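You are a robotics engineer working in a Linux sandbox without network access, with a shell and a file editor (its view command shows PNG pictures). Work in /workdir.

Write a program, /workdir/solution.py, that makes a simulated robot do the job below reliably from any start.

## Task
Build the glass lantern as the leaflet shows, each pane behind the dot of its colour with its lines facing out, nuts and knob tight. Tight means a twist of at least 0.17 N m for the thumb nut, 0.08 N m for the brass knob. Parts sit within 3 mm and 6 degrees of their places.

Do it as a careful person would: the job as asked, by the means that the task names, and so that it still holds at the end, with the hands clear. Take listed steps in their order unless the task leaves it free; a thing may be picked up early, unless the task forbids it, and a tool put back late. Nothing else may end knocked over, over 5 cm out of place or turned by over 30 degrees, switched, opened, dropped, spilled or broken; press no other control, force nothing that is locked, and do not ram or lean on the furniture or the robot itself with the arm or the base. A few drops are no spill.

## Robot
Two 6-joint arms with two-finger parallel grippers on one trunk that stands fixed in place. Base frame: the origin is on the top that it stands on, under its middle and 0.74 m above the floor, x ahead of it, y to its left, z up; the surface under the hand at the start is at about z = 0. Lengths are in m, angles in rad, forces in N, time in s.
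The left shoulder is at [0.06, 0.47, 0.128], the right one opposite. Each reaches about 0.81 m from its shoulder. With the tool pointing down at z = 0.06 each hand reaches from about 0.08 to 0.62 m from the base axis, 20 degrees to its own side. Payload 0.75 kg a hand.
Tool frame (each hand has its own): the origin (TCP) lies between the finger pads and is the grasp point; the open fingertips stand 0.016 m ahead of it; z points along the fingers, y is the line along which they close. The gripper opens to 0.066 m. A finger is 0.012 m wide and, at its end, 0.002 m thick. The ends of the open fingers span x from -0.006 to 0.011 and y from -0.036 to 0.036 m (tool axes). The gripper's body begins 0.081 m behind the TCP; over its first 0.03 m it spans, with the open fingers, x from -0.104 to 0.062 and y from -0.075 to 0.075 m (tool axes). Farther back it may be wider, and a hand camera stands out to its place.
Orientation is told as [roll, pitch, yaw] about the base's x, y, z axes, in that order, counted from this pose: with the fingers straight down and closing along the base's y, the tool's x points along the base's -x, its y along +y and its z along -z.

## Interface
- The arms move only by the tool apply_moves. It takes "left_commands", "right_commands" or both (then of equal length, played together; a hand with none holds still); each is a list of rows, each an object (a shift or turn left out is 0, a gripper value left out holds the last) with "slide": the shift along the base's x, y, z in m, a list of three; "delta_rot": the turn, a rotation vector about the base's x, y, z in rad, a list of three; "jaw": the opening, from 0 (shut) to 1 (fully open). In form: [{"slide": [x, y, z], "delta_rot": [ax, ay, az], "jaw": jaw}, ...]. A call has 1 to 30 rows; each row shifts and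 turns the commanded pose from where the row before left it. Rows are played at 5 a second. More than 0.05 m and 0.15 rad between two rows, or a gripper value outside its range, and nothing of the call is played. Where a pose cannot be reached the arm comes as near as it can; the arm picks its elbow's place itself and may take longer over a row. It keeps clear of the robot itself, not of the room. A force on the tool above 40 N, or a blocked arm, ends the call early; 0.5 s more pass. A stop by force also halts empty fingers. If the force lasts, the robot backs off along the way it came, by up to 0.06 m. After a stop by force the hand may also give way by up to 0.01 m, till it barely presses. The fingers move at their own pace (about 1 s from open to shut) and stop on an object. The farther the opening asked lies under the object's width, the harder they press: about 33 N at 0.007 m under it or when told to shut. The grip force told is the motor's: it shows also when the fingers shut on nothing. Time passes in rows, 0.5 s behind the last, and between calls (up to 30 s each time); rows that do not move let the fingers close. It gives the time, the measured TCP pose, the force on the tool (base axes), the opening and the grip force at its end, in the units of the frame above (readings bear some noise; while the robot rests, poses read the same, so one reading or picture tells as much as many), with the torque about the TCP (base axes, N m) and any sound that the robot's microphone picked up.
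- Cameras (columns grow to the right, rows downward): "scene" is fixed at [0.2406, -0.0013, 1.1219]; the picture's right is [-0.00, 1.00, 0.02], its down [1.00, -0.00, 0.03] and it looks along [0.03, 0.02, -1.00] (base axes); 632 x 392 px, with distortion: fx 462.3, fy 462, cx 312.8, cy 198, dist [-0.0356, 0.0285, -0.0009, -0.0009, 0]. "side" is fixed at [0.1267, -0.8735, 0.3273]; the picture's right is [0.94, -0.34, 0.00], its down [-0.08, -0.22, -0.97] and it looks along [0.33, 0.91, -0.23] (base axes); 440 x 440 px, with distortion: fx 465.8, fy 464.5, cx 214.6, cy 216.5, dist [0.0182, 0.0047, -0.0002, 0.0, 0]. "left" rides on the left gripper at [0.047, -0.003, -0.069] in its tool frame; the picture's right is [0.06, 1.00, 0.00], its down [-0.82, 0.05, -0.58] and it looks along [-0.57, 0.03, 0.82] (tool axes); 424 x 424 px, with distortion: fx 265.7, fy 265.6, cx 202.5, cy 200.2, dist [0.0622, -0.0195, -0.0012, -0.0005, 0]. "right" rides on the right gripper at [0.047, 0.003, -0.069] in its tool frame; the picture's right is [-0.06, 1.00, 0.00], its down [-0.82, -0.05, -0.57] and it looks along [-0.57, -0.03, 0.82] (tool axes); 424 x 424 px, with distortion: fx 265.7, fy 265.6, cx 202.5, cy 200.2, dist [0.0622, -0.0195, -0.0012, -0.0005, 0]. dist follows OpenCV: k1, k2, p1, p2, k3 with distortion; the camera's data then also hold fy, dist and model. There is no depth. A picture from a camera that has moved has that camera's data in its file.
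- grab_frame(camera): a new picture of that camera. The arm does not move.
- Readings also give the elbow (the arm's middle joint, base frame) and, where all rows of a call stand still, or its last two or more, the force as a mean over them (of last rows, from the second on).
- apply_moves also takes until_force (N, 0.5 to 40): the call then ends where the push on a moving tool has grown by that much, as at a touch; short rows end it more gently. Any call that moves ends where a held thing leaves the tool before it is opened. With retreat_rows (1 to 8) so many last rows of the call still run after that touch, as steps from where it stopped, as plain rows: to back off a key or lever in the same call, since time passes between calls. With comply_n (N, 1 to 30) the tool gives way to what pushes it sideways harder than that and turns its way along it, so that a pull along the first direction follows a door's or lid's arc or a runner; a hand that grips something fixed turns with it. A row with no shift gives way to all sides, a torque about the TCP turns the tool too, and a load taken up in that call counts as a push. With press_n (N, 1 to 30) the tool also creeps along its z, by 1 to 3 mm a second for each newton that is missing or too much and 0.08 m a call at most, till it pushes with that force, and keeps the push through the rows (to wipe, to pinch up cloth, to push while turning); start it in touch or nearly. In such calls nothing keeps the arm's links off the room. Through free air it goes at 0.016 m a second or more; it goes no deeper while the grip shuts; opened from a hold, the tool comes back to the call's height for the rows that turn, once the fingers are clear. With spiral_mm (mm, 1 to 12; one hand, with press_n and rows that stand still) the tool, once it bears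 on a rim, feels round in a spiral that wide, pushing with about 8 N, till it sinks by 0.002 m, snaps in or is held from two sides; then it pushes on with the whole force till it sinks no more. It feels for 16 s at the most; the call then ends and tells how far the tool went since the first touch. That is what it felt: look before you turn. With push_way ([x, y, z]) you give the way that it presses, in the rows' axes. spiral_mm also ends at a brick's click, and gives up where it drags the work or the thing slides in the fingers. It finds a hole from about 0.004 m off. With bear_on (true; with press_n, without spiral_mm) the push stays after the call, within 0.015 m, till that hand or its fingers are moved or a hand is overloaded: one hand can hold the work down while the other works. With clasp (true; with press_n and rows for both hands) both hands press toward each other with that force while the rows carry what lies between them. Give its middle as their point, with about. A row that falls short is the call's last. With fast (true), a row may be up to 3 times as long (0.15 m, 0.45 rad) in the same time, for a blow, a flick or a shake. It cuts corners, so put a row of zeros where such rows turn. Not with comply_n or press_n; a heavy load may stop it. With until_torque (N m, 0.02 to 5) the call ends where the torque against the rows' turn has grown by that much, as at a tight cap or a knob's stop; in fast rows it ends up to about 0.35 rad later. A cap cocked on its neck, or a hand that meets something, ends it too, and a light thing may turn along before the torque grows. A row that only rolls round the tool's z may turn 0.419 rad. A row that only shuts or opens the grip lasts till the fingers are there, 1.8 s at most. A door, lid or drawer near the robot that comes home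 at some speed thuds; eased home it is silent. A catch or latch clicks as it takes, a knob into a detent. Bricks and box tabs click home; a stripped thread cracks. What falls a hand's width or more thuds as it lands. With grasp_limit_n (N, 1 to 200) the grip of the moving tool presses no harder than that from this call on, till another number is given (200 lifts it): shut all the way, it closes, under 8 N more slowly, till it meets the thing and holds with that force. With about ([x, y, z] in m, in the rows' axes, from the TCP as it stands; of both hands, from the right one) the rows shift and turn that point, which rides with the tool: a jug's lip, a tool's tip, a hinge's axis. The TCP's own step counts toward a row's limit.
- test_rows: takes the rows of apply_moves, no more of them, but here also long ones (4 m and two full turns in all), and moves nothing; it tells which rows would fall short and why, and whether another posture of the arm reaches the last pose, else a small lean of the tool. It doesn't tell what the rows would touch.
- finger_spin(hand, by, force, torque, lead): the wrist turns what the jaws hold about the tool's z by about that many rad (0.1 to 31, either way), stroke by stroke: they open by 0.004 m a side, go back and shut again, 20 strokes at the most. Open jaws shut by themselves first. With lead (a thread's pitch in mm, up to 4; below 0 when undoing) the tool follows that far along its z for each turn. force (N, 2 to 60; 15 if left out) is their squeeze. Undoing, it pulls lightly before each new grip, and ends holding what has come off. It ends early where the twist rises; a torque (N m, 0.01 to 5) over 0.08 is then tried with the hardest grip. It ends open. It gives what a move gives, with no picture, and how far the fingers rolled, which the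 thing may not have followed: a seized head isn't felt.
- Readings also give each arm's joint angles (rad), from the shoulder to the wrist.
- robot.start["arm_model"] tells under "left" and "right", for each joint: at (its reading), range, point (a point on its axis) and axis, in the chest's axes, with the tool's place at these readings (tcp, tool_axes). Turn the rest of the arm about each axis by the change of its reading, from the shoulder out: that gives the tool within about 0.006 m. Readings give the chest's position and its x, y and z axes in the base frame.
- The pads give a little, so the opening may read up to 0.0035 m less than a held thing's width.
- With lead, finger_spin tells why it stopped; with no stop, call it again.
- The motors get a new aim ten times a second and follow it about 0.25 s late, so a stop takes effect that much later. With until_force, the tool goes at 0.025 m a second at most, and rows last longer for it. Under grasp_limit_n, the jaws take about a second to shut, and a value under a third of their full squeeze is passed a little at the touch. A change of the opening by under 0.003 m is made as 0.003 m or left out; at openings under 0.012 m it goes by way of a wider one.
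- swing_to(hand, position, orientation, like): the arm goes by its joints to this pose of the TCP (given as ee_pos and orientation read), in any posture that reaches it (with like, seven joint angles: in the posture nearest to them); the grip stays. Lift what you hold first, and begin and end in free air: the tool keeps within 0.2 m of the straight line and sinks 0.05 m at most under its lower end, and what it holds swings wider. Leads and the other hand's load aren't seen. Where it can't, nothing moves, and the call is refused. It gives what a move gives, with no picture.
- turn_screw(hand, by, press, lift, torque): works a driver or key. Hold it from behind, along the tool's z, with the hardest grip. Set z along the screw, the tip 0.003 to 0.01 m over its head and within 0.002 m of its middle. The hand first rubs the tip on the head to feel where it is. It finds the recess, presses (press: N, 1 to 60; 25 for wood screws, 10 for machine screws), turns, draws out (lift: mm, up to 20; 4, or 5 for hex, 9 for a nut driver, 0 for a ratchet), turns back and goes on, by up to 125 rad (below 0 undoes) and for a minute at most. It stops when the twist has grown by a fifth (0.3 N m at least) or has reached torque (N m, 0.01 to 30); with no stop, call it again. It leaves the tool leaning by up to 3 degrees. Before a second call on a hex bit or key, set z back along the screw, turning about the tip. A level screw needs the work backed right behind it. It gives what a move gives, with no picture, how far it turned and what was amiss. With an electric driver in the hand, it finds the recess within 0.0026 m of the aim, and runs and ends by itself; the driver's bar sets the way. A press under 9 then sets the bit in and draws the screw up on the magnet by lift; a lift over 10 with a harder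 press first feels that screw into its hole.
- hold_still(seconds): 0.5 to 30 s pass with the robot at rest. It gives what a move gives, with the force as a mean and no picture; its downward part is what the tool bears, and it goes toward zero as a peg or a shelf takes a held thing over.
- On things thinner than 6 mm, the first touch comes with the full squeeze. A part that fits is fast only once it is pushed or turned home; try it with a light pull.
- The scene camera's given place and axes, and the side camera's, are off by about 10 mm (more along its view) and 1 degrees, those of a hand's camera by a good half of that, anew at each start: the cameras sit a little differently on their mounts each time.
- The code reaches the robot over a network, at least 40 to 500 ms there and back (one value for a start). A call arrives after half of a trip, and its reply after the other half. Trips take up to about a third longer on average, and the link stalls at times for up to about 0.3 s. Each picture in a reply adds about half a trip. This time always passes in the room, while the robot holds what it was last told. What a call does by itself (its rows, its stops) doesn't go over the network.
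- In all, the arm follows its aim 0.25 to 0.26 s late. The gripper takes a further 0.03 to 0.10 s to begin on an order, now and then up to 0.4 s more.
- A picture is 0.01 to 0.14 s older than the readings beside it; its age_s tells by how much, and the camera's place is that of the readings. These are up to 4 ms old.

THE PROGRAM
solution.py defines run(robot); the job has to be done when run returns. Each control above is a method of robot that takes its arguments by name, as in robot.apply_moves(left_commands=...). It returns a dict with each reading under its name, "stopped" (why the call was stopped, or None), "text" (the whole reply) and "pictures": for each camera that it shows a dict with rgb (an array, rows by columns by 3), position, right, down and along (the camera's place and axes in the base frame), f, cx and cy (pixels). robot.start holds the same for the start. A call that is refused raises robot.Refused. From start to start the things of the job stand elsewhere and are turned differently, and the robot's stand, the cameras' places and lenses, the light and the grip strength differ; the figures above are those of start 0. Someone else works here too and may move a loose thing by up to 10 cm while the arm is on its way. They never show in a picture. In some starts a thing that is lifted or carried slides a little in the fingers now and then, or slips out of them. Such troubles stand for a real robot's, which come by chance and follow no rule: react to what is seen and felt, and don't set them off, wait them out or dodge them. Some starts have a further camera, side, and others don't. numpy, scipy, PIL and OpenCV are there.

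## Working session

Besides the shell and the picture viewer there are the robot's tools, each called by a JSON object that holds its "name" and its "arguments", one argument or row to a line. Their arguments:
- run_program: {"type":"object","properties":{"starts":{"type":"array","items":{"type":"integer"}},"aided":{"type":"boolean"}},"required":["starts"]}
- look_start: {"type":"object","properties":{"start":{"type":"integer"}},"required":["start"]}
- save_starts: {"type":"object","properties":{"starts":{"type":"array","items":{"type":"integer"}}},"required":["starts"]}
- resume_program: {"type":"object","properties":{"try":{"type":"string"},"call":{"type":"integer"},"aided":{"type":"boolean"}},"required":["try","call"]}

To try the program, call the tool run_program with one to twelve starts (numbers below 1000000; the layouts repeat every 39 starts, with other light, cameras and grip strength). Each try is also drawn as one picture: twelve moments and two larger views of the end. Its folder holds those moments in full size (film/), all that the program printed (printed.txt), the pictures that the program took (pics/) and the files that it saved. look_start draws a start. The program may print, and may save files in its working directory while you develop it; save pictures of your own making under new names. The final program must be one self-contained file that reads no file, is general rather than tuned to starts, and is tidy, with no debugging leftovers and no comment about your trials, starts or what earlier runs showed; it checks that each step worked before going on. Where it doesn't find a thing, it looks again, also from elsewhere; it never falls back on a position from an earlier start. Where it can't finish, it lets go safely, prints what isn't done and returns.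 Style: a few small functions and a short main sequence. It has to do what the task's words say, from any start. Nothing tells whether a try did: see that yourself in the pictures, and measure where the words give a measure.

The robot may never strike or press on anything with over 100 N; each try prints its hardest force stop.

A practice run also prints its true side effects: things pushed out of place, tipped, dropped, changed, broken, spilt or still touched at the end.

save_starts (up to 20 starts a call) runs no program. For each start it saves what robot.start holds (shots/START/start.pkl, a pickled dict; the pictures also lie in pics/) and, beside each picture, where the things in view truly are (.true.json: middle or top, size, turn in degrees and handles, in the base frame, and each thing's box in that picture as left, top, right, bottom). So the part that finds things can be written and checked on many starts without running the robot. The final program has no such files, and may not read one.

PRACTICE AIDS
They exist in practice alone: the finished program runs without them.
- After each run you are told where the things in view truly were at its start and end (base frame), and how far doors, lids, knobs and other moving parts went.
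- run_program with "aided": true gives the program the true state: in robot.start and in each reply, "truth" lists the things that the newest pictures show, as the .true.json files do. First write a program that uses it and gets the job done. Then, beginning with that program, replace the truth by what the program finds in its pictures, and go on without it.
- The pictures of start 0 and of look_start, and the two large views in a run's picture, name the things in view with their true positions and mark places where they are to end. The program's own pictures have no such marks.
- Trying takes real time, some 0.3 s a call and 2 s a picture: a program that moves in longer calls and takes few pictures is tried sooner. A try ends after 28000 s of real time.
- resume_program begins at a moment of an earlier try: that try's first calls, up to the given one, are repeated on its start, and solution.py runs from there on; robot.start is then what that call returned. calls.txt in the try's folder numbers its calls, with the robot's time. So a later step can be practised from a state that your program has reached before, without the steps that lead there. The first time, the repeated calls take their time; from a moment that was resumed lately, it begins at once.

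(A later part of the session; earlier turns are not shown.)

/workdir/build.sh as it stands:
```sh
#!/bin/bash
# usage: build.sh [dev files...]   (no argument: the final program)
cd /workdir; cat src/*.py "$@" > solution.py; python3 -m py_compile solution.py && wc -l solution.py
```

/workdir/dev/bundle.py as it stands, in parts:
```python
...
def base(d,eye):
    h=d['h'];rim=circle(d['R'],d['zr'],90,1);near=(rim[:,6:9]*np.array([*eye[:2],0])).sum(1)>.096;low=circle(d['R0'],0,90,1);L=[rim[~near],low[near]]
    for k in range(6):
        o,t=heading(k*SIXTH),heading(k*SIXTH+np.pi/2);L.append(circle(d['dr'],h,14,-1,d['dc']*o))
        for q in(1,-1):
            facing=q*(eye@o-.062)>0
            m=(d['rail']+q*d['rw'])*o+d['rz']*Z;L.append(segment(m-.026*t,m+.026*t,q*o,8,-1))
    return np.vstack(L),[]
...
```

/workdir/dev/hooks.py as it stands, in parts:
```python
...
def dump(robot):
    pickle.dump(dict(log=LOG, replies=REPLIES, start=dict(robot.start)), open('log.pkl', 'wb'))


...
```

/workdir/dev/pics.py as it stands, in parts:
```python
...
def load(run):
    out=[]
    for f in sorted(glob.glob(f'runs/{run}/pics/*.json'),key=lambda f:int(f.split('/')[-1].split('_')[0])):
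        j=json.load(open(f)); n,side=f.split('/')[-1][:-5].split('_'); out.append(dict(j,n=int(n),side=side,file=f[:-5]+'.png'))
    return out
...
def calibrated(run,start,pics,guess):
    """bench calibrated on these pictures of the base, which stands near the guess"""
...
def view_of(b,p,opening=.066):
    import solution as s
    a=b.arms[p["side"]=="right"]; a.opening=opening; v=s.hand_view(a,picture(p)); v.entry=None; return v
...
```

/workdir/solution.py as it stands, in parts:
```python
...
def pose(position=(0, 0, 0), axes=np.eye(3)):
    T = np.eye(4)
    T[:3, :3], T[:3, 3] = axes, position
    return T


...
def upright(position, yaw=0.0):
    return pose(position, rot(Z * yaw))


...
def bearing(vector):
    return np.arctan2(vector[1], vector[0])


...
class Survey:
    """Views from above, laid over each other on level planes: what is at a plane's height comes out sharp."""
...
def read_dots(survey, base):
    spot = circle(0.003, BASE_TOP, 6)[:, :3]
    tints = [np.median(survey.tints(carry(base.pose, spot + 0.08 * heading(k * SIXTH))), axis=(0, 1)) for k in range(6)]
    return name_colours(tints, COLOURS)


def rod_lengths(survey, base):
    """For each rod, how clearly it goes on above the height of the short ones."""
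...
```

View /workdir/tmp/m.png

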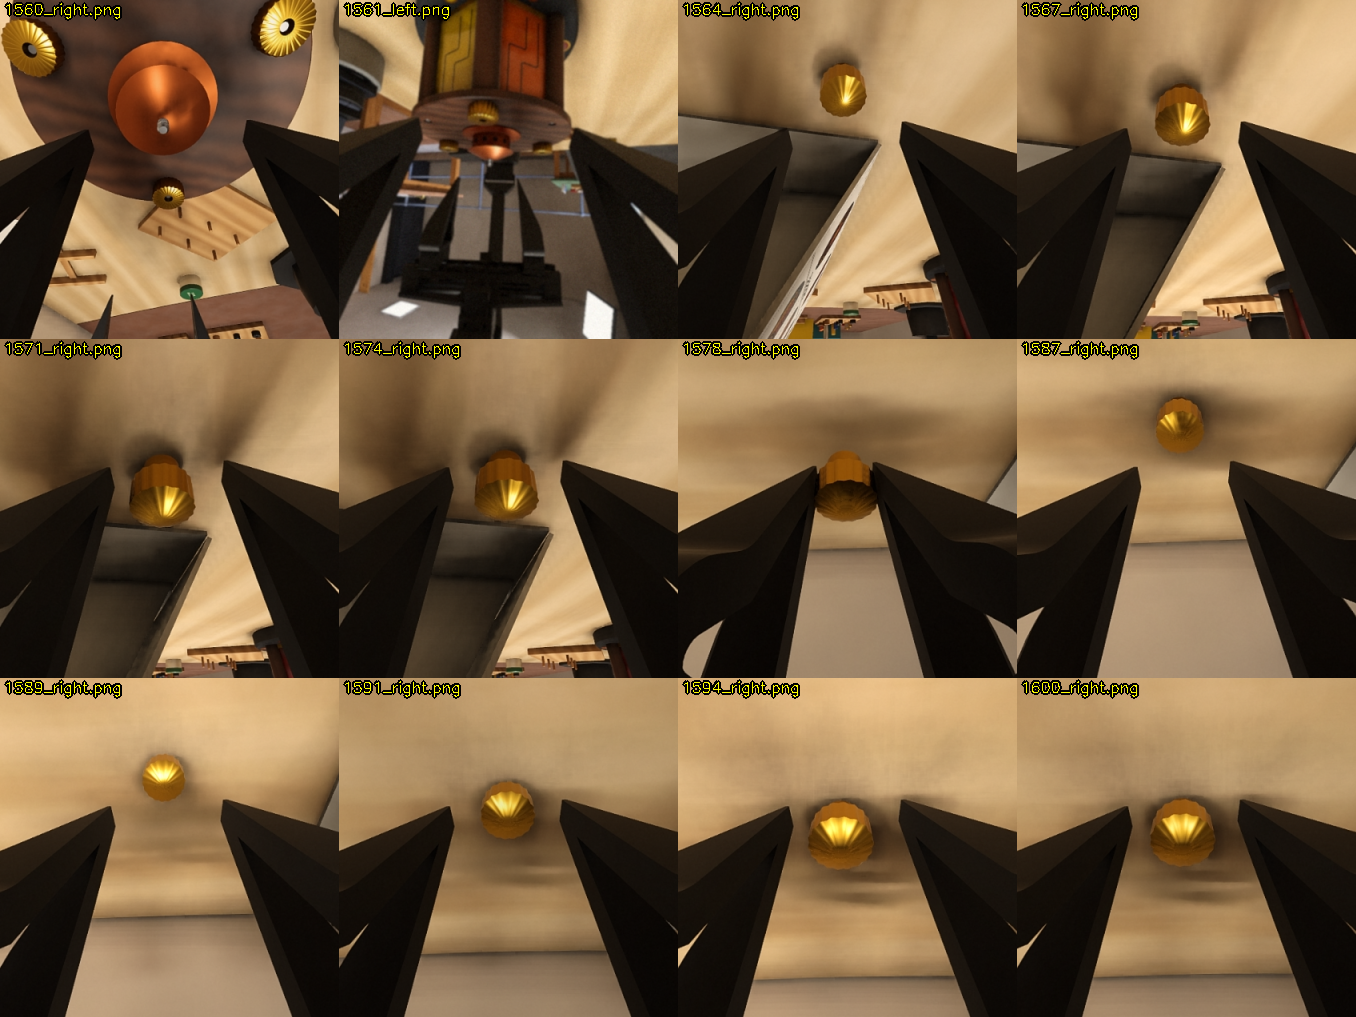

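View /workdir/tmp/m2.png

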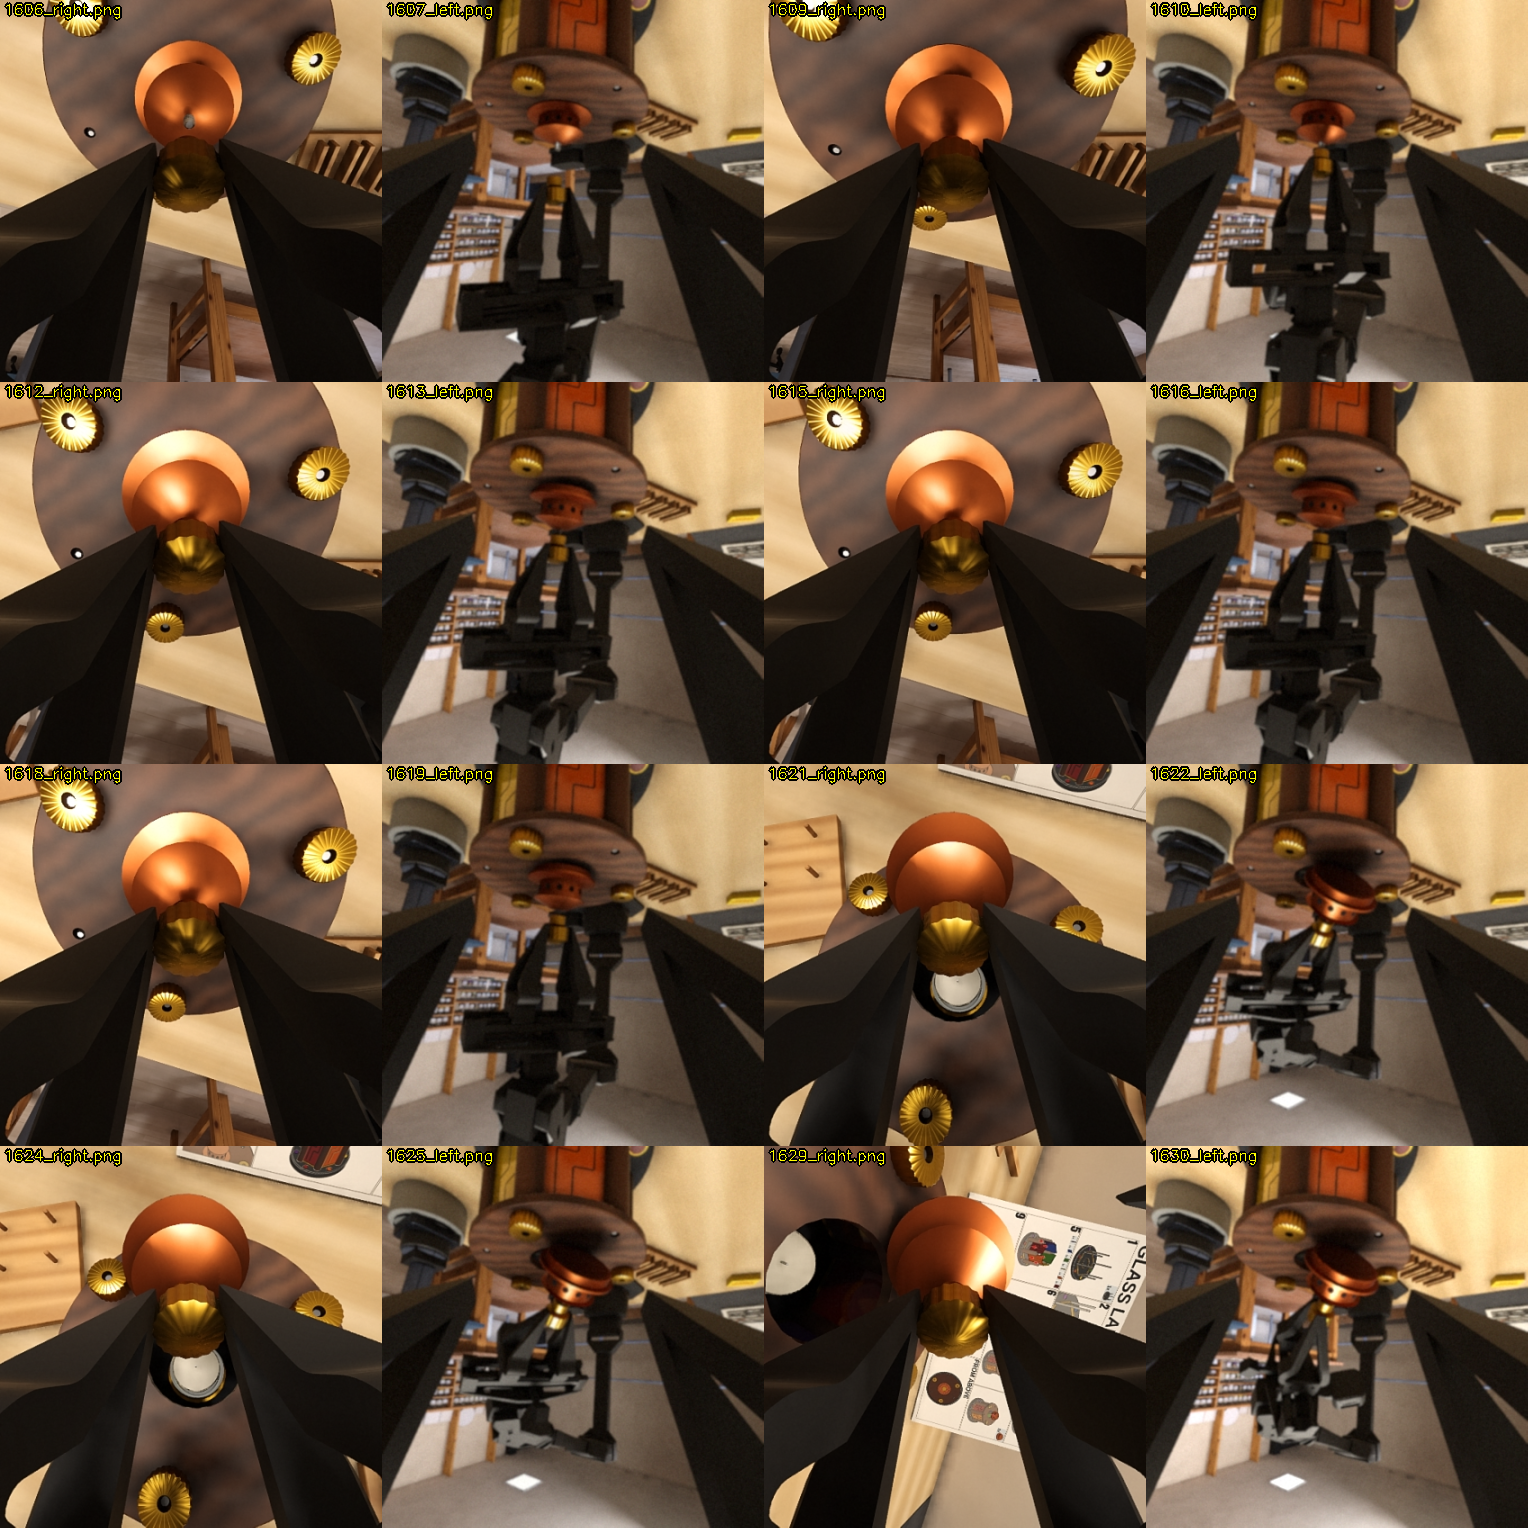

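```bash
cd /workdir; ls tmp | head -50; cat dev/hooks.py; cat dev/dev.py; cat dev/lab.py; cat tmp/p.sh; cat src/i_base.py
```

```text
a.py
a2.py
all.py
b.py
blob.py
cal200.pkl
cal201.pkl
dry.py
dry0.txt
dry1.txt
dry10.txt
dry100.txt
dry101.txt
dry102.txt
dry103.txt
dry104.txt
dry105.txt
dry106.txt
dry107.txt
dry108.txt
dry109.txt
dry11.txt
dry110.txt
dry111.txt
dry112.txt
dry113.txt
dry114.txt
dry115.txt
dry116.txt
dry117.txt
dry118.txt
dry119.txt
dry12.txt
dry120.txt
dry121.txt
dry122.txt
dry123.txt
dry124.txt
dry125.txt
dry126.txt
dry127.txt
dry128.txt
dry129.txt
dry13.txt
dry130.txt
dry131.txt
dry132.txt
dry133.txt
dry134.txt
dry135.txt


# ================================================================ DEV
import pickle, base64, traceback, time, copy, zlib
np.set_printoptions(precision=4, suppress=True, linewidth=170)
LOG = []; REPLIES = []; CALLS = [0]
MM = np.array([1e3, 1e3, 1e3, 57.3, 57.3, 57.3])


class Proxy:
    def __init__(s, robot):
        s._r = robot; s.start = robot.start; s.Refused = robot.Refused

    def __getattr__(s, name):
        if name.startswith('__'): raise AttributeError(name)
        f = getattr(s._r, name)

        def call(**kw):
            r = f(**kw); CALLS[0] += 1
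            q = dict(r); q['pictures'] = {k: dict(p, rgb=cv2.imencode('.png', p['rgb'])[1]) for k, p in (r.get('pictures') or {}).items()}
            with open('replies.pkl', 'ab') as file: pickle.dump((CALLS[0], name, kw, q), file)
            REPLIES.append((CALLS[0], name, kw, dict(q, pictures={})))
            if r.get('stopped'): print('  [%d] STOP' % CALLS[0], name, r['stopped'])
            return r
        return call


def note(kind, **kw):
    LOG.append(dict(kind=kind, call=CALLS[0], **kw))


def dump(robot):
    pickle.dump(dict(log=LOG, replies=REPLIES, start=dict(robot.start)), open('log.pkl', 'wb'))


def truth(robot, word):
    return [(np.array(t['centre']), np.radians(t['yaw']), t['name']) for t in robot.start['truth'] if word in t['name']]


class _P(pickle.Pickler):
    def persistent_id(s, o):
        if isinstance(o, Proxy): return 'robot'
        if isinstance(o, type) and o.__name__ in ('Arm', 'Part', 'View', 'Bench', 'Solid', 'Shape') and globals().get(o.__name__) is o: return 'class ' + o.__name__
        if isinstance(o, np.ndarray) and o.size > 20000: return 'none'
        return None


def checkpoint(name, state):
    import io
    f = io.BytesIO(); _P(f).dump(state); note('checkpoint', name=name, blob=zlib.compress(f.getvalue()))
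    print('== checkpoint', name, 'call', CALLS[0])


def restore(robot, blob):
    import io
    u = pickle.Unpickler(io.BytesIO(zlib.decompress(blob)))
    u.persistent_load = lambda k: robot if k == 'robot' else None if k == 'none' else globals()[k[6:]]
    return u.load()


import sys as _sys
SKIP = globals().get('SKIP', ())
_O = {k: globals()[k] for k in 'run snap refit line_up plan spot_base read_table roll tighten find_lantern lane_for install shift_part study_base see_seated leave recover close_in adjust post_watcher lines_on match'.split()}


def err(G, T):
    return (np.r_[T[:3, 3] - G[:3, 3], six_of(T @ inv(G))[3:]] * MM).round(1)


def force(a):
    return np.round(a.reply[a.side + '_ft_force'], 1)


def snap(arm):
    v = _O['snap'](arm); note('view', tag=_sys._getframe(1).f_code.co_name, side=arm.side, q=arm.q, pose=v.pose, tcp=arm.tcp, opening=arm.opening); v.entry = LOG[-1]
    return v


def caller(n=2):
    f = _sys._getframe(n)
    while f.f_code.co_name in ('see_seated', 'is_seated', 'see_offset', '<lambda>', 'match'): f = f.f_back
    return f.f_code.co_name


def refit(bench, views, part, *a, **k):
    T, share = _O['refit'](bench, views, part, *a, **k); tag = _sys._getframe(1).f_code.co_name[4:] + '/' + caller(3)
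    n = [len(outline_in(view, part.shape, T, solids_of(p for p in bench.parts if p is not part))[0]) for view in views]
    note('fit', tag=tag, what=part.kind, T0=part.pose, T=T, share=share, n=n, view=views[0].entry, args=a, parts=[(p.kind, p.pose) for p in bench.parts if p is not part])
    print('  %d fit %s %s %.2f n%s' % (CALLS[0], tag, part.kind, share, n), *err(part.pose, T))
    return T, share


def adjust(views, parts, *a, **k):
    hits, H = _O['adjust'](views, parts, *a, **k); LAST[:] = hits
    return hits, H
LAST = []


def match(bench, views, body):
    part = body.things[0]; T0, B0, W0 = part.pose, bench.base.pose, views[1].pose; before = [(p.kind, p.pose, p.seated) for p in bench.parts]
    try: return _O['match'](bench, views, body)
    finally:
        S = locate(bench, part.seat); s, t = offset_of(part, S); hits = np.concatenate(LAST[1:]); M = upright(carry(S, part.seat.entry * Z))
        note('match', tag=caller(), what=part.kind, name=part.seat.name, index=bench.parts.index(part), before=before, after=[(p.kind, p.pose, p.seated) for p in bench.parts], W0=W0, body=body[1:], seat=S, entry=part.seat.entry,
             views=[v.entry for v in views], poses=[v.pose for v in views], blinds=[[b.planes for b in v.blinds] for v in views], share=share_of(LAST[0]), lshare=share_of(hits))
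        print('  %d M %s %.2f/%d L %.2f/%d' % (CALLS[0], caller(), share_of(LAST[0]), len(LAST[0]), share_of(hits), len(hits)), 'off', *(s * 1e3).round(1), '%.1f' % np.degrees(t), 'tilt', *err(S, part.pose)[3:5],
              '| part', *err(T0, part.pose)[:3], '| base', *err(B0, bench.base.pose)[[0, 1, 2, 5]], '| cam', *err(M, views[1].pose @ inv(W0) @ M)[:3])


def post_watcher(bench, arm, part):
    t = time.time(); _O['post_watcher'](bench, arm, part); w = bench.watcher; d = carry(locate(bench, part.seat), part.seat.entry * Z) - (w.tcp @ w.mount)[:3, 3]
    print('  %d WATCH %s d %.3f dip %.2f skew %.2f along %.2f lean %.2f' % (CALLS[0], w.side, norm(d), -np.arcsin(d[2] / norm(d)), wrap(bearing(d) - w.radial(part.pose[:3, 3])), heading(bearing(d)) @ arm.tcp[:3, 0], norm(lean_of(w.tcp))), '(%.1fs)' % (time.time() - t))


_feel = feel_down
def feel_down(arm, seat):
    ok = _feel(arm, seat); print('  %d FEEL' % CALLS[0], ok, *err(seat, arm.held.pose), force(arm)); return ok


def lines_on(view, T):
    m = _O['lines_on'](view, T); print('  %d LINES %.3f facing %.0f' % (CALLS[0], m, np.degrees(bearing(T[:3, 1])))); note('lines', view=view.entry, T=T, mark=m)
    return m


def spot_base(view, guess):
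    T, share, H = _O['spot_base'](view, guess); print('  %d spot %.2f' % (CALLS[0], share), *err(guess, T), 'at', T[:2, 3].round(3))
    note('fit', tag='spot', what='base', T0=guess, T=T, share=share, n=0, view=view.entry, parts=[])
    return T, share, H


def study_base(bench):
    _O['study_base'](bench); print('%d STUDIED' % CALLS[0], bench.base.pose[:2, 3], '%.0f' % np.degrees(bearing(bench.base.pose[:3, 0])), bench.dots)
    note('cal', cal=[(a.offsets, a.mount, a.bracket) for a in bench.arms], base=bench.base.pose)


def read_table(bench, survey):
    t = time.time()
    note('survey', views=[v.entry for v in survey.views], seated=[(p.kind, p.pose, p.colour) for p in bench.parts if p.seated]); e = LOG[-1]
    _O['read_table'](bench, survey)
    e['found'] = [(p.kind, p.pose, p.colour) for p in bench.parts if not p.seated]
    print('%d STOCK' % CALLS[0], {k: len(bench.loose(k)) + len(bench.seated(k)) - l.count for k, l in LOOKS.items() if len(bench.loose(k)) + len(bench.seated(k)) != l.count} or 'complete', '%.0fs' % (time.time() - t),
          *['%s(%d,%d,%d)' % (p.kind + 'L' * int(p.lying), *p.pose[:3, 3] * 1e3) for p in bench.parts if not p.seated and p.kind not in ('post', 'pane')])


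def line_up(bench, arm, probe):
    h = _O['line_up'](bench, arm, probe); seat = arm.held.seat; S = locate(bench, seat); s, t = offset_of(arm.held, S)
    print('  %d LINED probe' % CALLS[0], probe[:2].round(1), 'off', ((s - Z * seat.entry) * 1e3).round(2), 'turn %.1f' % np.degrees(t), 'tilt', err(S, arm.held.pose)[3:5], force(arm))
    return h


def plan(bench, part, *a):
    t = time.time(); w = _O['plan'](bench, part, *a)
    if w.arm: print('  %d plan %s %s %s cost %.2f lean %.2f q5 %.2f -> %.2f  (%.1fs)' % (CALLS[0], part.kind, part.colour or '', w.arm.side, w.cost, w.hold[2, 0], w.arm.joints(part.pose @ w.hold)[5], w.arm.joints(w.seat @ w.hold)[5], time.time() - t))
    else: print('  %d plan none' % CALLS[0], part.kind)
    return w


def roll(arm, angle, push, **k):
    q, T = arm.q, arm.tcp; ok = _O['roll'](arm, angle, push, **k)
    if angle: print('  %d roll %.2f did %.2f' % (CALLS[0], angle, arm.q[5] - q[5]), 'moved', ((arm.tcp - T)[:3, 3] * 1e3).round(1), 'torque %.2f' % arm.reply[arm.side + '_wrist_torque'][2], force(arm), arm.opening)
    return ok


def tighten(arm, stroke, thread):
    c, T, q0, ok = CALLS[0], arm.tcp, arm.q[5], None
    try: ok = _O['tighten'](arm, stroke, thread); return ok
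    finally: print('  %d TIGHT' % CALLS[0], ok, 'push %.0f did %.2f/%.2f' % (thread.push, arm.q[5] - q0, stroke), 'moved', *((arm.tcp - T)[:3, 3] * 1e3).round(1), 'w %.1f' % (arm.opening * 1e3), 'M', *['%.0f' % (100 * q[arm.side + '_wrist_torque'][2]) for n, _, _, q in REPLIES[c + 1:]])


def find_lantern(bench, survey):
    T = bench.base.pose; t = time.time(); _O['find_lantern'](bench, survey); print('  %d LANTERN' % CALLS[0], *err(T, bench.base.pose), '%.0fs' % (time.time() - t))


def close_in(bench, arm, part, hold, *a):
    try: _O['close_in'](bench, arm, part, hold, *a)
    finally: print('  %d grip %s opening %.4f' % (CALLS[0], part.kind, arm.opening), 'off', *err(np.eye(4), inv(part.pose @ hold) @ arm.tcp)[:3], 'h %.1f' % (offset_of(part, locate(bench, part.seat))[0][2] * 1e3) if part.seated else '')


def see_seated(bench, arm, part):
    share = _O['see_seated'](bench, arm, part)
    if _sys._getframe(2).f_code.co_name == 'leave':
        s, t = offset_of(part, locate(bench, part.seat)); print('%d RESULT' % CALLS[0], part.seat.name, (s * 1e3).round(1), '%.1f deg, share %.2f' % (np.degrees(t), share))
    return share


def lane_for(bench):
    l = _O['lane_for'](bench); print('%d LANE' % CALLS[0], l[0, :2].round(3), l[10, :2].round(3), l[-1, :2].round(3), 'over %.3f -> %.3f' % (overreach(bench, l[0]), overreach(bench, l[-1])), 'room %.3f' % (bench.room(l, *[p for p in bench.parts if p.pose[2, 3] < .006]).min() - BASE_RADIUS))
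    return l


def shift_part(bench, way):
    part = way.part; p = part.pose[:2, 3].copy(); _O['shift_part'](bench, way); print('%d SHIFTED' % CALLS[0], part.kind, 'lying' * int(part.lying), p.round(3), part.pose[:2, 3].round(3))


_settle = settle
def settle(bench, arm, part):
    print('%d SETTLE' % CALLS[0], part.seat.name); _settle(bench, arm, part)


def install(bench, seat):
    if seat.kind in SKIP: return
    print('%d ----' % CALLS[0], seat.name); _O['install'](bench, seat)


def recover(bench, *a):
    print('%d RECOVER' % CALLS[0]); _O['recover'](bench, *a)


def run(robot):
    robot = Proxy(robot)
    try: _O['run'](robot)
    except Exception: traceback.print_exc(file=_sys.stdout, limit=-4)
    dump(robot)
    print('%d END' % CALLS[0])
import pickle, glob, numpy as np, cv2, sys
import solution as s
from solution import *
from tools import *
np.set_printoptions(precision=4, suppress=True, linewidth=170)
MM = np.array([1e3, 1e3, 1e3, 57.3, 57.3, 57.3])
class Run:
    def __init__(r, d):
        G = pickle.load(open(glob.glob(f'runs/{d}*/log.pkl')[0] if not d.endswith('.pkl') else d, 'rb')) if 'start' not in d else pickle.load(open(f'runs/{d}/log.pkl','rb'))
        r.log = G['log']; r.start = G['start']; r.replies = {n: (name, kw, q) for n, name, kw, q in G['replies']}
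        for path in glob.glob(f'runs/{d}/replies.pkl'):
            f = open(path, 'rb')
            while f.peek(1): n, name, kw, q = pickle.load(f); r.replies[n] = name, kw, q
    def picture(r, call):
        p = dict(list(r.replies[call][2]['pictures'].values())[0]); p['rgb'] = cv2.imdecode(p['rgb'], 1); return p
    def notes(r, kind, **kw): return [e for e in r.log if e['kind'] == kind and all(e.get(k) == v for k, v in kw.items())]
def canvas(v, sc=2, gamma=.7):
    return cv2.resize((255 * (v.image[..., ::-1].clip(0,255) / 255.) ** gamma).astype(np.uint8), None, fx=sc, fy=sc, interpolation=cv2.INTER_CUBIC)
def dots(im, uv, sc=2, col=(0, 255, 0), r=.9):
    for p in uv:
        if np.all(np.abs(p) < 2000): cv2.circle(im, tuple(int(x) for x in ((p + .5) * sc - .5) * 16), int(16*r), col, -1, cv2.LINE_AA, 4)
    return im
def overlay(v, shape, T, sc=2, im=None, col=(0,255,0)):
    return dots(canvas(v, sc) if im is None else im, outline_in(v, shape, T)[1], sc, col)
def zoom(v, centre, half, size=400, gamma=.7, marks=()):
    c = v.project(np.array(centre)); k = size / (2 * half)
    A = np.array([[k, 0, size / 2 - k * c[0]], [0, k, size / 2 - k * c[1]]])
    im = cv2.warpAffine((255 * (v.image[..., ::-1].clip(0,255) / 255.) ** gamma).astype(np.uint8), A, (size, size), flags=cv2.INTER_CUBIC)
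    for uv, col in zip(marks, [(0,255,0),(255,0,255),(255,255,0)]):
        for p in uv @ A[:, :2].T + A[:, 2]:
            if np.all(np.abs(p) < 2000): cv2.circle(im, tuple(int(x) for x in p * 16), 18, col, -1, cv2.LINE_AA, 4)
    return im
def Vw(r,e):
    v=View(r.picture(e['call']));v.pose=e['pose'];v.blinds=fingers(inv(e['pose'])@e['tcp'],e['opening']);return v
def showfits(r,F,size=300,cols=5,out='tmp/m1.png',half=None):
    ims=[];labs=[]
    for f in F:
        v=Vw(r,f['view']);p=Part(f['what'],f['T']);o=solids_of([Part(*x) for x in f['parts']]);uv=outline_in(v,p.shape,p.pose,o)[1]
        al=outline_in(v,p.shape,p.pose)[1] if len(uv)<3 else uv
        lo,hi=(al.min(0),al.max(0)) if len(al) else (np.zeros(2),np.ones(2)*424);c=(lo+hi)/2;P=v.pose[:3,3]+v.rays(c[None])[0]*.1
        ims.append(zoom(v,P,half or max((hi-lo).max()*.62,25),size,marks=[uv]));labs.append('%d %s %s'%(f['call'],f['tag'],f['what']))
    montage(ims,out,cols,labels=labs)
def survey_views(r):
    cal=r.notes('cal')[0]
    class R: start=r.start
    b=Bench(R)
    for a,(o,m,br) in zip(b.arms,cal['cal']): a.offsets,a.mount,a.bracket=o,m,br
    b.base=Part('base',cal['base']); b.parts.append(b.base)
    V={}
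    for e in r.notes('view'):
        v=View(r.picture(e['call'])); a=b.arms[e['side']=='right']; v.told=v.pose; v.arm=a; v.raw=e['pose']
        tcp=a.forward(a.joints(v.told@inv(a.bracket))+a.offsets); v.pose=tcp@a.mount; v.blinds=fingers(tcp,e['opening']); v.call=e['call']
        V.setdefault(e['tag'],[]).append(v)
    return b,V
def pair(r,m):
    V=[]
    for e,P,B in zip(m['views'],m['poses'],m['blinds']):
        v=View(r.picture(e['call'])); v.pose=P; v.blinds=[]
        for pl in B: b=copy.copy(FINGER); b.planes=pl; v.blinds.append(b)
        V.append(v)
    return V
def partsof(m,key='after'):
    P=[]
    for k,T,st in m[key]:
        p=Part(k,T); p.seated=st
        if k=='base': p.shape=Shape(rods_outline,*SHAPES['base'].solids)
        P.append(p)
    return P
def showmatch(r,M,size=450,cols=4,half=(.07,.09),which=(0,1),marks=True,out='tmp/m1.png',dz=0):
    ims=[];labs=[]
    for m in M:
        P=partsof(m); part=P[m['index']]; c=carry(m['seat'],(m['entry']+dz)*Z)
        for i,v in enumerate(pair(r,m)):
            if i not in which: continue
            U=[outline_in(v,p.shape,p.pose,solids_of(q for q in P if q is not p))[1] for p in [part]+[p for p in P if p.seated and p is not part and p.kind in('base','post','ring','cap')]]
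            ims.append(zoom(v,c,min(212,half[i]*265/norm(v.pose[:3,3]-c)),size,marks=[U[0],np.vstack(U[1:])] if marks else [])); labs.append('%d %s %s'%(m['call'],m['tag'],m['name']))
    montage(ims,out,cols,labels=labs)
p () { awk -v a=$2 -v b=$3 '{n=$1; gsub(/[\[\]]/,"",n); if (n+0>=a && n+0<=b || $1=="Trouble:" && last>=a && last<=b) print; if (n+0>0) last=n+0}' runs/${R:-027}_start$1/printed.txt | sed 's/(the readings.*//; s/; the commanded.*//; s/ \+/ /g; s/ -0\.0\b/ 0/g; s/ 0\.0\b/ 0/g; s/ fit / /; s/ | base.*//' | cut -c1-${W:-130}; }
o () { grep -E "^[0-9]+ (RESULT|RECOVER|END)|Trouble|STOP|LEAVE|Not done" runs/${R:-027}_start$1/printed.txt | sed 's/; the commanded.*//; s/ \+/ /g; s/ deg, share//; s/RESULT //' | cut -c1-110 | tr '\n' ';'; echo; }


# ---------------------------------------------------------------- the base: finding it, and bringing it within reach

STUDIES = [(0, 0, 0.3, 0.3), (0, 0, 0.6, 0.36), (1.4, 0, 0.3, 0.28), (-1.4, 0, 0.3, 0.28), (0, 0, 0, 0.25),
           (2.6, 0, 0.6, 0.28), (0.7, 1.2, 0.45, 0.27), (-0.7, -1.2, 0.45, 0.27)]
BASE_REACH = {"left": 0.535, "right": 0.465}
PULL_HEIGHT = 0.068
LANTERN_FREEDOM = [0.002, 0.002, 0.002, FIXED, FIXED, 0.01]


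def spot_base(view, guess):
    """The base's pose as one view tells it, the share of its outline that was found and the information matrix."""
    base, freedom = Part("base", guess), [0.02] * 3 + [0.1] * 3
    best = fit([view], base, guess, freedom)
    if best[1] < 0.85:
        for (_, T), turn in itertools.product(proposals(Survey([view]), "base", 3), np.arange(-3, 3) * SIXTH / 6):
            start = upright(T[:3, 3], bearing(guess[:3, 0]) + turn)
            best = max(best, fit([view], base, start, freedom, spans=(14, 8, 5, 3, 2, 2)), key=lambda x: x[1])
    T, share, information = best
    return T, share * (len(outline_in(view, base.shape, T)[0]) > 110), information


def study_pose(arm, base, azimuth, towards, lean, distance):
    target = carry(base.pose, BASE_TOP * Z)
    radial = arm.radial(target)
    T = viewpoint(arm, target, radial + azimuth, tipping(radial + towards, lean), distance)
    return arm.within_reach(lifted(T, max(0, 0.175 - T[2, 3])))


def find_base(bench):
    """Looks for the base from one place after another."""
    for arm in bench.arms:
        stations = [study_pose(arm, bench.base, *STUDIES[0])] * (bench.base in bench.parts)
        for T in stations + [survey_poses(arm, bench.surveys)[index] for index in (0, 7, 1, 8, 9, 6, 2)]:
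            travel(bench, arm, T, opening=OPEN)
            T, share, _ = spot_base(snap(arm), bench.base.pose)
            if share > LOOKS["base"].share:
                bench.parts += [bench.base] * (bench.base not in bench.parts)
                return bench.shift_lantern(upright(T[:3, 3] * [1, 1, 0], bearing(T[:3, 0])) @ inv(bench.base.pose))
    raise Trouble("the base is nowhere to be seen")


def study_base(bench):
    """Calibrates both arms on the base, and reads which rods are long and which dot is where."""
    base, views = bench.base, []
    bench.places.append(base.pose)
    for arm, study in itertools.product(bench.arms, STUDIES):
        T = study_pose(arm, base, *study)
        if arm.reaches(T) and gap(hand(T, OPEN), bench.fixtures) > 0.015:
            travel(bench, arm, T, opening=OPEN)
            view = snap(arm)
            T, share, information = spot_base(view, base.pose)
            if share > LOOKS["base"].share:
                if apart(T, base.pose) > (0.025 if len(arm.sightings) > 2 else 0.07):
                    raise Trouble("the base has moved")
                record_sighting(arm, view, T, information, len(bench.places) - 1)
                calibrate(bench.arms, bench.places)
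                base.pose = bench.places[-1]
                views.append((arm, view))
    if min(sum(owner is arm for owner, _ in views) for arm in bench.arms) < 4:
        raise Trouble("the base was not seen well enough")
    for arm, view in views:
        view.pose = arm.forward(arm.joints(view.told @ inv(arm.bracket)) + arm.offsets) @ arm.mount
        view.blinds = fingers(inv(arm.mount), OPEN)
    survey = Survey([view for _, view in views])
    if rod_lengths(survey, base) @ np.sign(np.array(ROD_TOPS) - np.mean(ROD_TOPS)) < 0:
        base.pose = base.pose @ upright(0 * Z, SIXTH)
    bench.dots = read_dots(survey, base)


def overreach(bench, spots):
    """How much too far from the shoulders, or too near the camera's pole, the base would stand at these spots."""
    return sum((arm.span(spots) - BASE_REACH[arm.side]).clip(0) for arm in bench.arms) + (0.195 - norm(spots, axis=-1)).clip(0)


def lane_for(bench):
    """Points along the best way for the base, to a place where both arms reach all over it."""
    start = bench.base.pose[:3, 3] * [1, 1, 0]
    movable = [part for part in bench.parts if part.pose[2, 3] < 0.006]
    ends = CELLS[95:155:2, 285:335].reshape(-1, 1, 1, 3)
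    share = np.linspace(0, 1, 21)[:, None]
    bends = np.linspace(-0.04, 0.04, 5)[:, None, None] * Y * np.minimum(1, norm(ends - start, axis=-1, keepdims=True) / 0.15)
    lanes = start + share * (ends - start) + bends * np.sin(np.pi * share)
    room = bench.room(lanes, *movable) - BASE_RADIUS
    squeeze = 0.3 * (0.015 - room).clip(0) + 3 * (0.004 - room).clip(0)
    length = norm(np.diff(lanes, axis=2), axis=-1).sum(-1)
    cost = overreach(bench, ends[:, 0]) + (squeeze - squeeze[..., :1]).max(-1) + 0.05 * length
    return lanes[np.unravel_index(np.argmin(cost), cost.shape)]


def clear_lane(bench, lane):
    """Moves the loose parts that stand in the base's way aside."""
    def from_lane(spots):
        return norm(spots[..., None, :2] - lane[:, :2], axis=-1).min(-1) - BASE_RADIUS

    for part in bench.parts:
        near = from_lane(part.pose[:3, 3])
        behind = near > apart(part.pose, bench.base.pose) - BASE_RADIUS - 0.002
        if not part.seated and part.pose[2, 3] < 0.006 and near < part.radius + 0.02 and not behind:
            owner = bench.nearer_arm(part.pose)
            shift_part(bench, plan_shift(bench, part, lambda spots: 20 * (part.radius + 0.06 - from_lane(spots)).clip(0)
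                                         + 5 * (owner.span(spots) - 0.53).clip(0)))


def pull_base(bench, shift):
    """Slides the base over the table by the rod that leads the way, gripped low so that nothing tips."""
    base, options = bench.base, []
    for arm, rod, side, skew in itertools.product(bench.arms, RODS, (1, -1), (0, -0.25, 0.25)):
        astray = abs(wrap(bearing(base.pose[:3, :3] @ rod) - bearing(shift)))
        T = pose(carry(base.pose, rod + PULL_HEIGHT * Z), tool_axes(bearing(shift) + side * np.pi / 2 + skew))
        if astray < SIXTH:
            cost = sum(strain(arm, G, 0.1) for G in (T, pose(shift) @ T)) + crowding(bench, arm, base, pose(shift) @ T, 0.026)
            options.append((cost + 2 * astray + abs(skew) + crowding(bench, arm, None, T, 0.026), arm, inv(base.pose) @ T))
    cost, arm, hold = min(options, key=lambda option: option[0])
    if cost == np.inf:
        raise Trouble("no hand can get at the base's rods")
    travel(bench, arm, arm.within_reach(lifted(base.pose @ hold, 0.11), carry(base.pose @ hold, 0.075 * -Z)), opening=0.026)
    for height in (0.075, 0.035, 0):
        base.pose, share = refit(bench, [snap(arm)], base, LANTERN_FREEDOM, None, [0.008] * 3, [base.pose])
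        if share < 0.5:
            raise Trouble("the base is no longer where it was seen")
        arm.go(arm.within_reach(lifted(base.pose @ hold, height)), stride=0.012)
    arm.jaws(0, 33)
    start, lag = arm.tcp, np.zeros(3)
    for share in (0.4, 1):
        arm.go(pose(share * shift + lag) @ start, stride=0.008, learn=0)
        lag = 0.8 * (share * shift + (start - arm.tcp)[:3, 3]) * [1, 1, 0]
    arm.relax()
    bench.shift_lantern(pose((arm.tcp - start)[:3, 3] * [1, 1, 0]))
    arm.jaws(0.03)
    rise(arm, 0.11)


def place_base(bench):
    """Step one: the base stands where both arms reach it, and both are calibrated on it there."""
    find_base(bench)
    study_base(bench)
    take_stock(bench)
    for pulls in range(7):
        lane = lane_for(bench)
        if norm(lane[-1] - lane[0]) < 0.012 or overreach(bench, lane[0]) < overreach(bench, lane[-1]) + 0.005:
            break
        clear_lane(bench, lane)
        ahead = lane[norm(lane - lane[0], axis=1) < 0.08][-1]
        pull_base(bench, ahead - lane[0])
        find_base(bench)
    if pulls:
        study_base(bench)
        take_stock(bench)
    bench.base.shape = Shape(rods_outline, *SHAPES["base"].solids)
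```

```bash
cd /workdir; ./build.sh dev/hooks.py dev/dev.py; cat > tmp/a.py <<'E'
from dev.pics import *
import sys
for st in (237,232):
    P=load('044_start%d'%st)
    print(st,[ (p['n'],p['side'][0]) for p in P[4:150]])
E
./py tmp/a.py; cat shots/237/pics/*scene*.true.json | head -c 1500; ls shots/237/pics
```

```text
2369 solution.py
237 [(4, 'l'), (6, 'l'), (9, 'l'), (11, 'l'), (14, 'l'), (16, 'l'), (19, 'l'), (23, 'l'), (27, 'r'), (30, 'r'), (33, 'r'), (36, 'r'), (39, 'r'), (42, 'r'), (45, 'r'), (49, 'l'), (52, 'l'), (54, 'l'), (57, 'l'), (59, 'l'), (62, 'l'), (64, 'l'), (66, 'l'), (69, 'l'), (71, 'l'), (73, 'l'), (76, 'l'), (78, 'l'), (80, 'l'), (83, 'l'), (85, 'l'), (90, 'r'), (93, 'r'), (95, 'r'), (97, 'r'), (100, 'r'), (102, 'r'), (104, 'r'), (106, 'r'), (109, 'r'), (111, 'r'), (113, 'r'), (115, 'r'), (118, 'r'), (120, 'r'), (122, 'r'), (125, 'r'), (128, 'r'), (130, 'r'), (132, 'r'), (144, 'l'), (147, 'r'), (149, 'r'), (152, 'r'), (163, 'l'), (165, 'l'), (167, 'l'), (169, 'l'), (172, 'l'), (174, 'l'), (177, 'l'), (180, 'l'), (184, 'r'), (186, 'r'), (188, 'r'), (190, 'r'), (193, 'r'), (195, 'r'), (197, 'r'), (201, 'l'), (203, 'l'), (205, 'l'), (207, 'l'), (209, 'l'), (211, 'l'), (214, 'l'), (216, 'l'), (218, 'l'), (220, 'l'), (222, 'l'), (224, 'l'), (226, 'l'), (229, 'l'), (231, 'l'), (233, 'l'), (237, 'r'), (239, 'r'), (242, 'r'), (244, 'r'), (246, 'r'), (248, 'r'), (250, 'r'), (252, 'r'), (254, 'r'), (256, 'r'), (259, 'r'), (261, 'r'), (263, 'r'), (265, 'r'), (267, 'r'), (269, 'r'), (273, 'r'), (276, 'r'), (279, 'r'), (284, 'r'), (285, 'l'), (289, 'r'), (290, 'l'), (292, 'r'), (293, 'l'), (296, 'r'), (297, 'l'), (300, 'r'), (303, 'r'), (306, 'r'), (312, 'r'), (313, 'l'), (315, 'r'), (316, 'l'), (318, 'r'), (319, 'l'), (321, 'r'), (322, 'l'), (324, 'r'), (325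, 'l'), (327, 'r'), (328, 'l'), (330, 'r'), (331, 'l'), (335, 'r'), (336, 'l'), (339, 'l'), (342, 'l'), (345, 'l'), (350, 'l'), (351, 'r'), (353, 'l'), (354, 'r'), (357, 'l'), (358, 'r'), (360, 'l'), (361, 'r'), (363, 'l'), (364, 'r'), (366, 'l'), (367, 'r')]
232 [(4, 'l'), (6, 'l'), (9, 'l'), (11, 'l'), (14, 'l'), (16, 'l'), (19, 'l'), (22, 'l'), (25, 'l'), (29, 'r'), (32, 'r'), (34, 'r'), (37, 'r'), (39, 'r'), (43, 'r'), (46, 'r'), (50, 'l'), (53, 'l'), (55, 'l'), (58, 'l'), (60, 'l'), (62, 'l'), (65, 'l'), (67, 'l'), (70, 'l'), (72, 'l'), (74, 'l'), (77, 'l'), (79, 'l'), (81, 'l'), (84, 'l'), (86, 'l'), (91, 'r'), (94, 'r'), (96, 'r'), (98, 'r'), (101, 'r'), (103, 'r'), (105, 'r'), (107, 'r'), (110, 'r'), (112, 'r'), (114, 'r'), (116, 'r'), (119, 'r'), (121, 'r'), (123, 'r'), (125, 'r'), (128, 'r'), (130, 'r'), (132, 'r'), (143, 'l'), (147, 'r'), (149, 'r'), (152, 'r'), (163, 'l'), (165, 'l'), (167, 'l'), (170, 'l'), (172, 'l'), (174, 'l'), (177, 'l'), (180, 'l'), (184, 'r'), (186, 'r'), (188, 'r'), (191, 'r'), (193, 'r'), (195, 'r'), (198, 'r'), (201, 'l'), (203, 'l'), (205, 'l'), (207, 'l'), (210, 'l'), (212, 'l'), (214, 'l'), (216, 'l'), (218, 'l'), (220, 'l'), (222, 'l'), (224, 'l'), (227, 'l'), (229, 'l'), (231, 'l'), (233, 'l'), (237, 'r'), (240, 'r'), (242, 'r'), (244, 'r'), (246, 'r'), (248, 'r'), (250, 'r'), (252, 'r'), (254, 'r'), (257, 'r'), (259, 'r'), (261, 'r'), (263, 'r'), (265, 'r'), (267, 'r'), (269, 'r'), (273, 'r'), (276, 'r'), (279, 'r'), (285, 'r'), (286, 'l'), (290, 'r'), (291, 'l'), (293, 'r'), (294, 'l'), (297, 'r'), (298, 'l'), (302, 'r'), (311, 'l'), (313, 'l'), (315, 'l'), (317, 'l'), (319, 'l'), (321, 'l'), (323, 'l'), (325, 'l'), (328, 'l'), (330, 'l'), (332, 'l'), (334, 'l'), (336, 'l'), (338, 'l'), (340, 'l'), (342, 'l'), (346, 'r'), (349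, 'r'), (351, 'r'), (353, 'r'), (355, 'r'), (357, 'r'), (359, 'r'), (361, 'r'), (363, 'r'), (365, 'r'), (367, 'r'), (369, 'r'), (371, 'r'), (374, 'r'), (376, 'r'), (378, 'r')]
{"time_s": 0.0, "things": [{"name": "slate lantern base", "centre": [0.281, -0.025, 0.072], "size": [0.19, 0.19, 0.143], "yaw": 87.0, "tilt": 0, "foot_top_z": [0.0, 0.143], "box": [295, 154, 358, 225]}, {"name": "grooved post", "centre": [0.213, 0.29, 0.067], "size": [0.024, 0.024, 0.106], "yaw": 33.0, "tilt": 0, "foot_top_z": [0.014, 0.12], "box": [229, 255, 246, 268]}, {"name": "grooved post", "centre": [0.248, 0.236, 0.067], "size": [0.024, 0.024, 0.106], "yaw": 33.0, "tilt": 0, "foot_top_z": [0.014, 0.12], "box": [242, 234, 258, 247]}, {"name": "grooved post", "centre": [0.284, 0.181, 0.067], "size": [0.024, 0.024, 0.106], "yaw": 33.0, "tilt": 0, "foot_top_z": [0.014, 0.12], "box": [254, 213, 268, 228]}, {"name": "grooved post", "centre": [0.263, 0.323, 0.067], "size": [0.024, 0.024, 0.106], "yaw": 33.0, "tilt": 0, "foot_top_z": [0.014, 0.12], "box": [210, 245, 228, 258]}, {"name": "grooved post", "centre": [0.298, 0.269, 0.067], "size": [0.024, 0.024, 0.106], "yaw": 33.0, "tilt": 0, "foot_top_z": [0.014, 0.12], "box": [223, 223, 240, 238]}, {"name": "grooved post", "centre": [0.334, 0.214, 0.067], "size": [0.024, 0.024, 0.106], "yaw": 33.0, "tilt": 0, "foot_top_z": [0.014, 0.12], "box": [235, 203, 251, 219]}, {"name": "red pane", "centre": [0.226, -0.356, 0.062], "size": [0.058, 0.006, 0.1], "yaw": -158.0, "tilt": 0, "foot_top_z": [0.012, 0.112], "box": [423, 141, 447, 162]}, {"name": "orange pane", "centre": [0.181, -0.245, 0.062], "size": [0.058, 0.006, 0.1], "yaw": -1000_left.json
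000_left.png
000_left.true.json
000_right.json
000_right.png
000_right.true.json
000_scene.json
000_scene.png
000_scene.true.json
000_side.json
000_side.png
000_side.true.json
```

```bash
cd /workdir; cat > tmp/a.py <<'E'
from dev.pics import *
import solution as s, pickle
for st,xy,last in ((237,(.226,-.038),197),(232,(.215,-.035),198)):
    P=load('044_start%d'%st)
    b=calibrated('044',st,[p for p in P if 163<=p['n']<=last],s.upright([*xy,0],0.))
    views=[]
    for p in P:
        if 163<=p['n']<=last: views.append(view_of(b,p))
    sv=s.Survey(views)
    if s.rod_lengths(sv,b.base)@np.sign(np.array(s.ROD_TOPS)-np.mean(s.ROD_TOPS))<0: b.base.pose=b.base.pose@s.upright(0*s.Z,s.SIXTH)
    dots=s.read_dots(sv,b.base); print(dots,b.base.pose[:3,3],s.bearing(b.base.pose[:3,0]))
    pickle.dump([(a.offsets,a.mount) for a in b.arms]+[b.base.pose,dots],open('tmp/cal%d.pkl'%st,'wb'))
E
time ./py tmp/a.py
```

```text
sightings [8, 7] [ 0.228  -0.0426]
['red', 'orange', 'yellow', 'green', 'blue', 'purple'] [ 0.228  -0.0426  0.    ] -0.32129574830724594
sightings [8, 7] [ 0.2302 -0.041 ]
['red', 'orange', 'yellow', 'green', 'blue', 'purple'] [ 0.2302 -0.041   0.    ] 1.3728389308710813
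real	0m23.970s
user	0m23.158s
sys	0m0.268s
```

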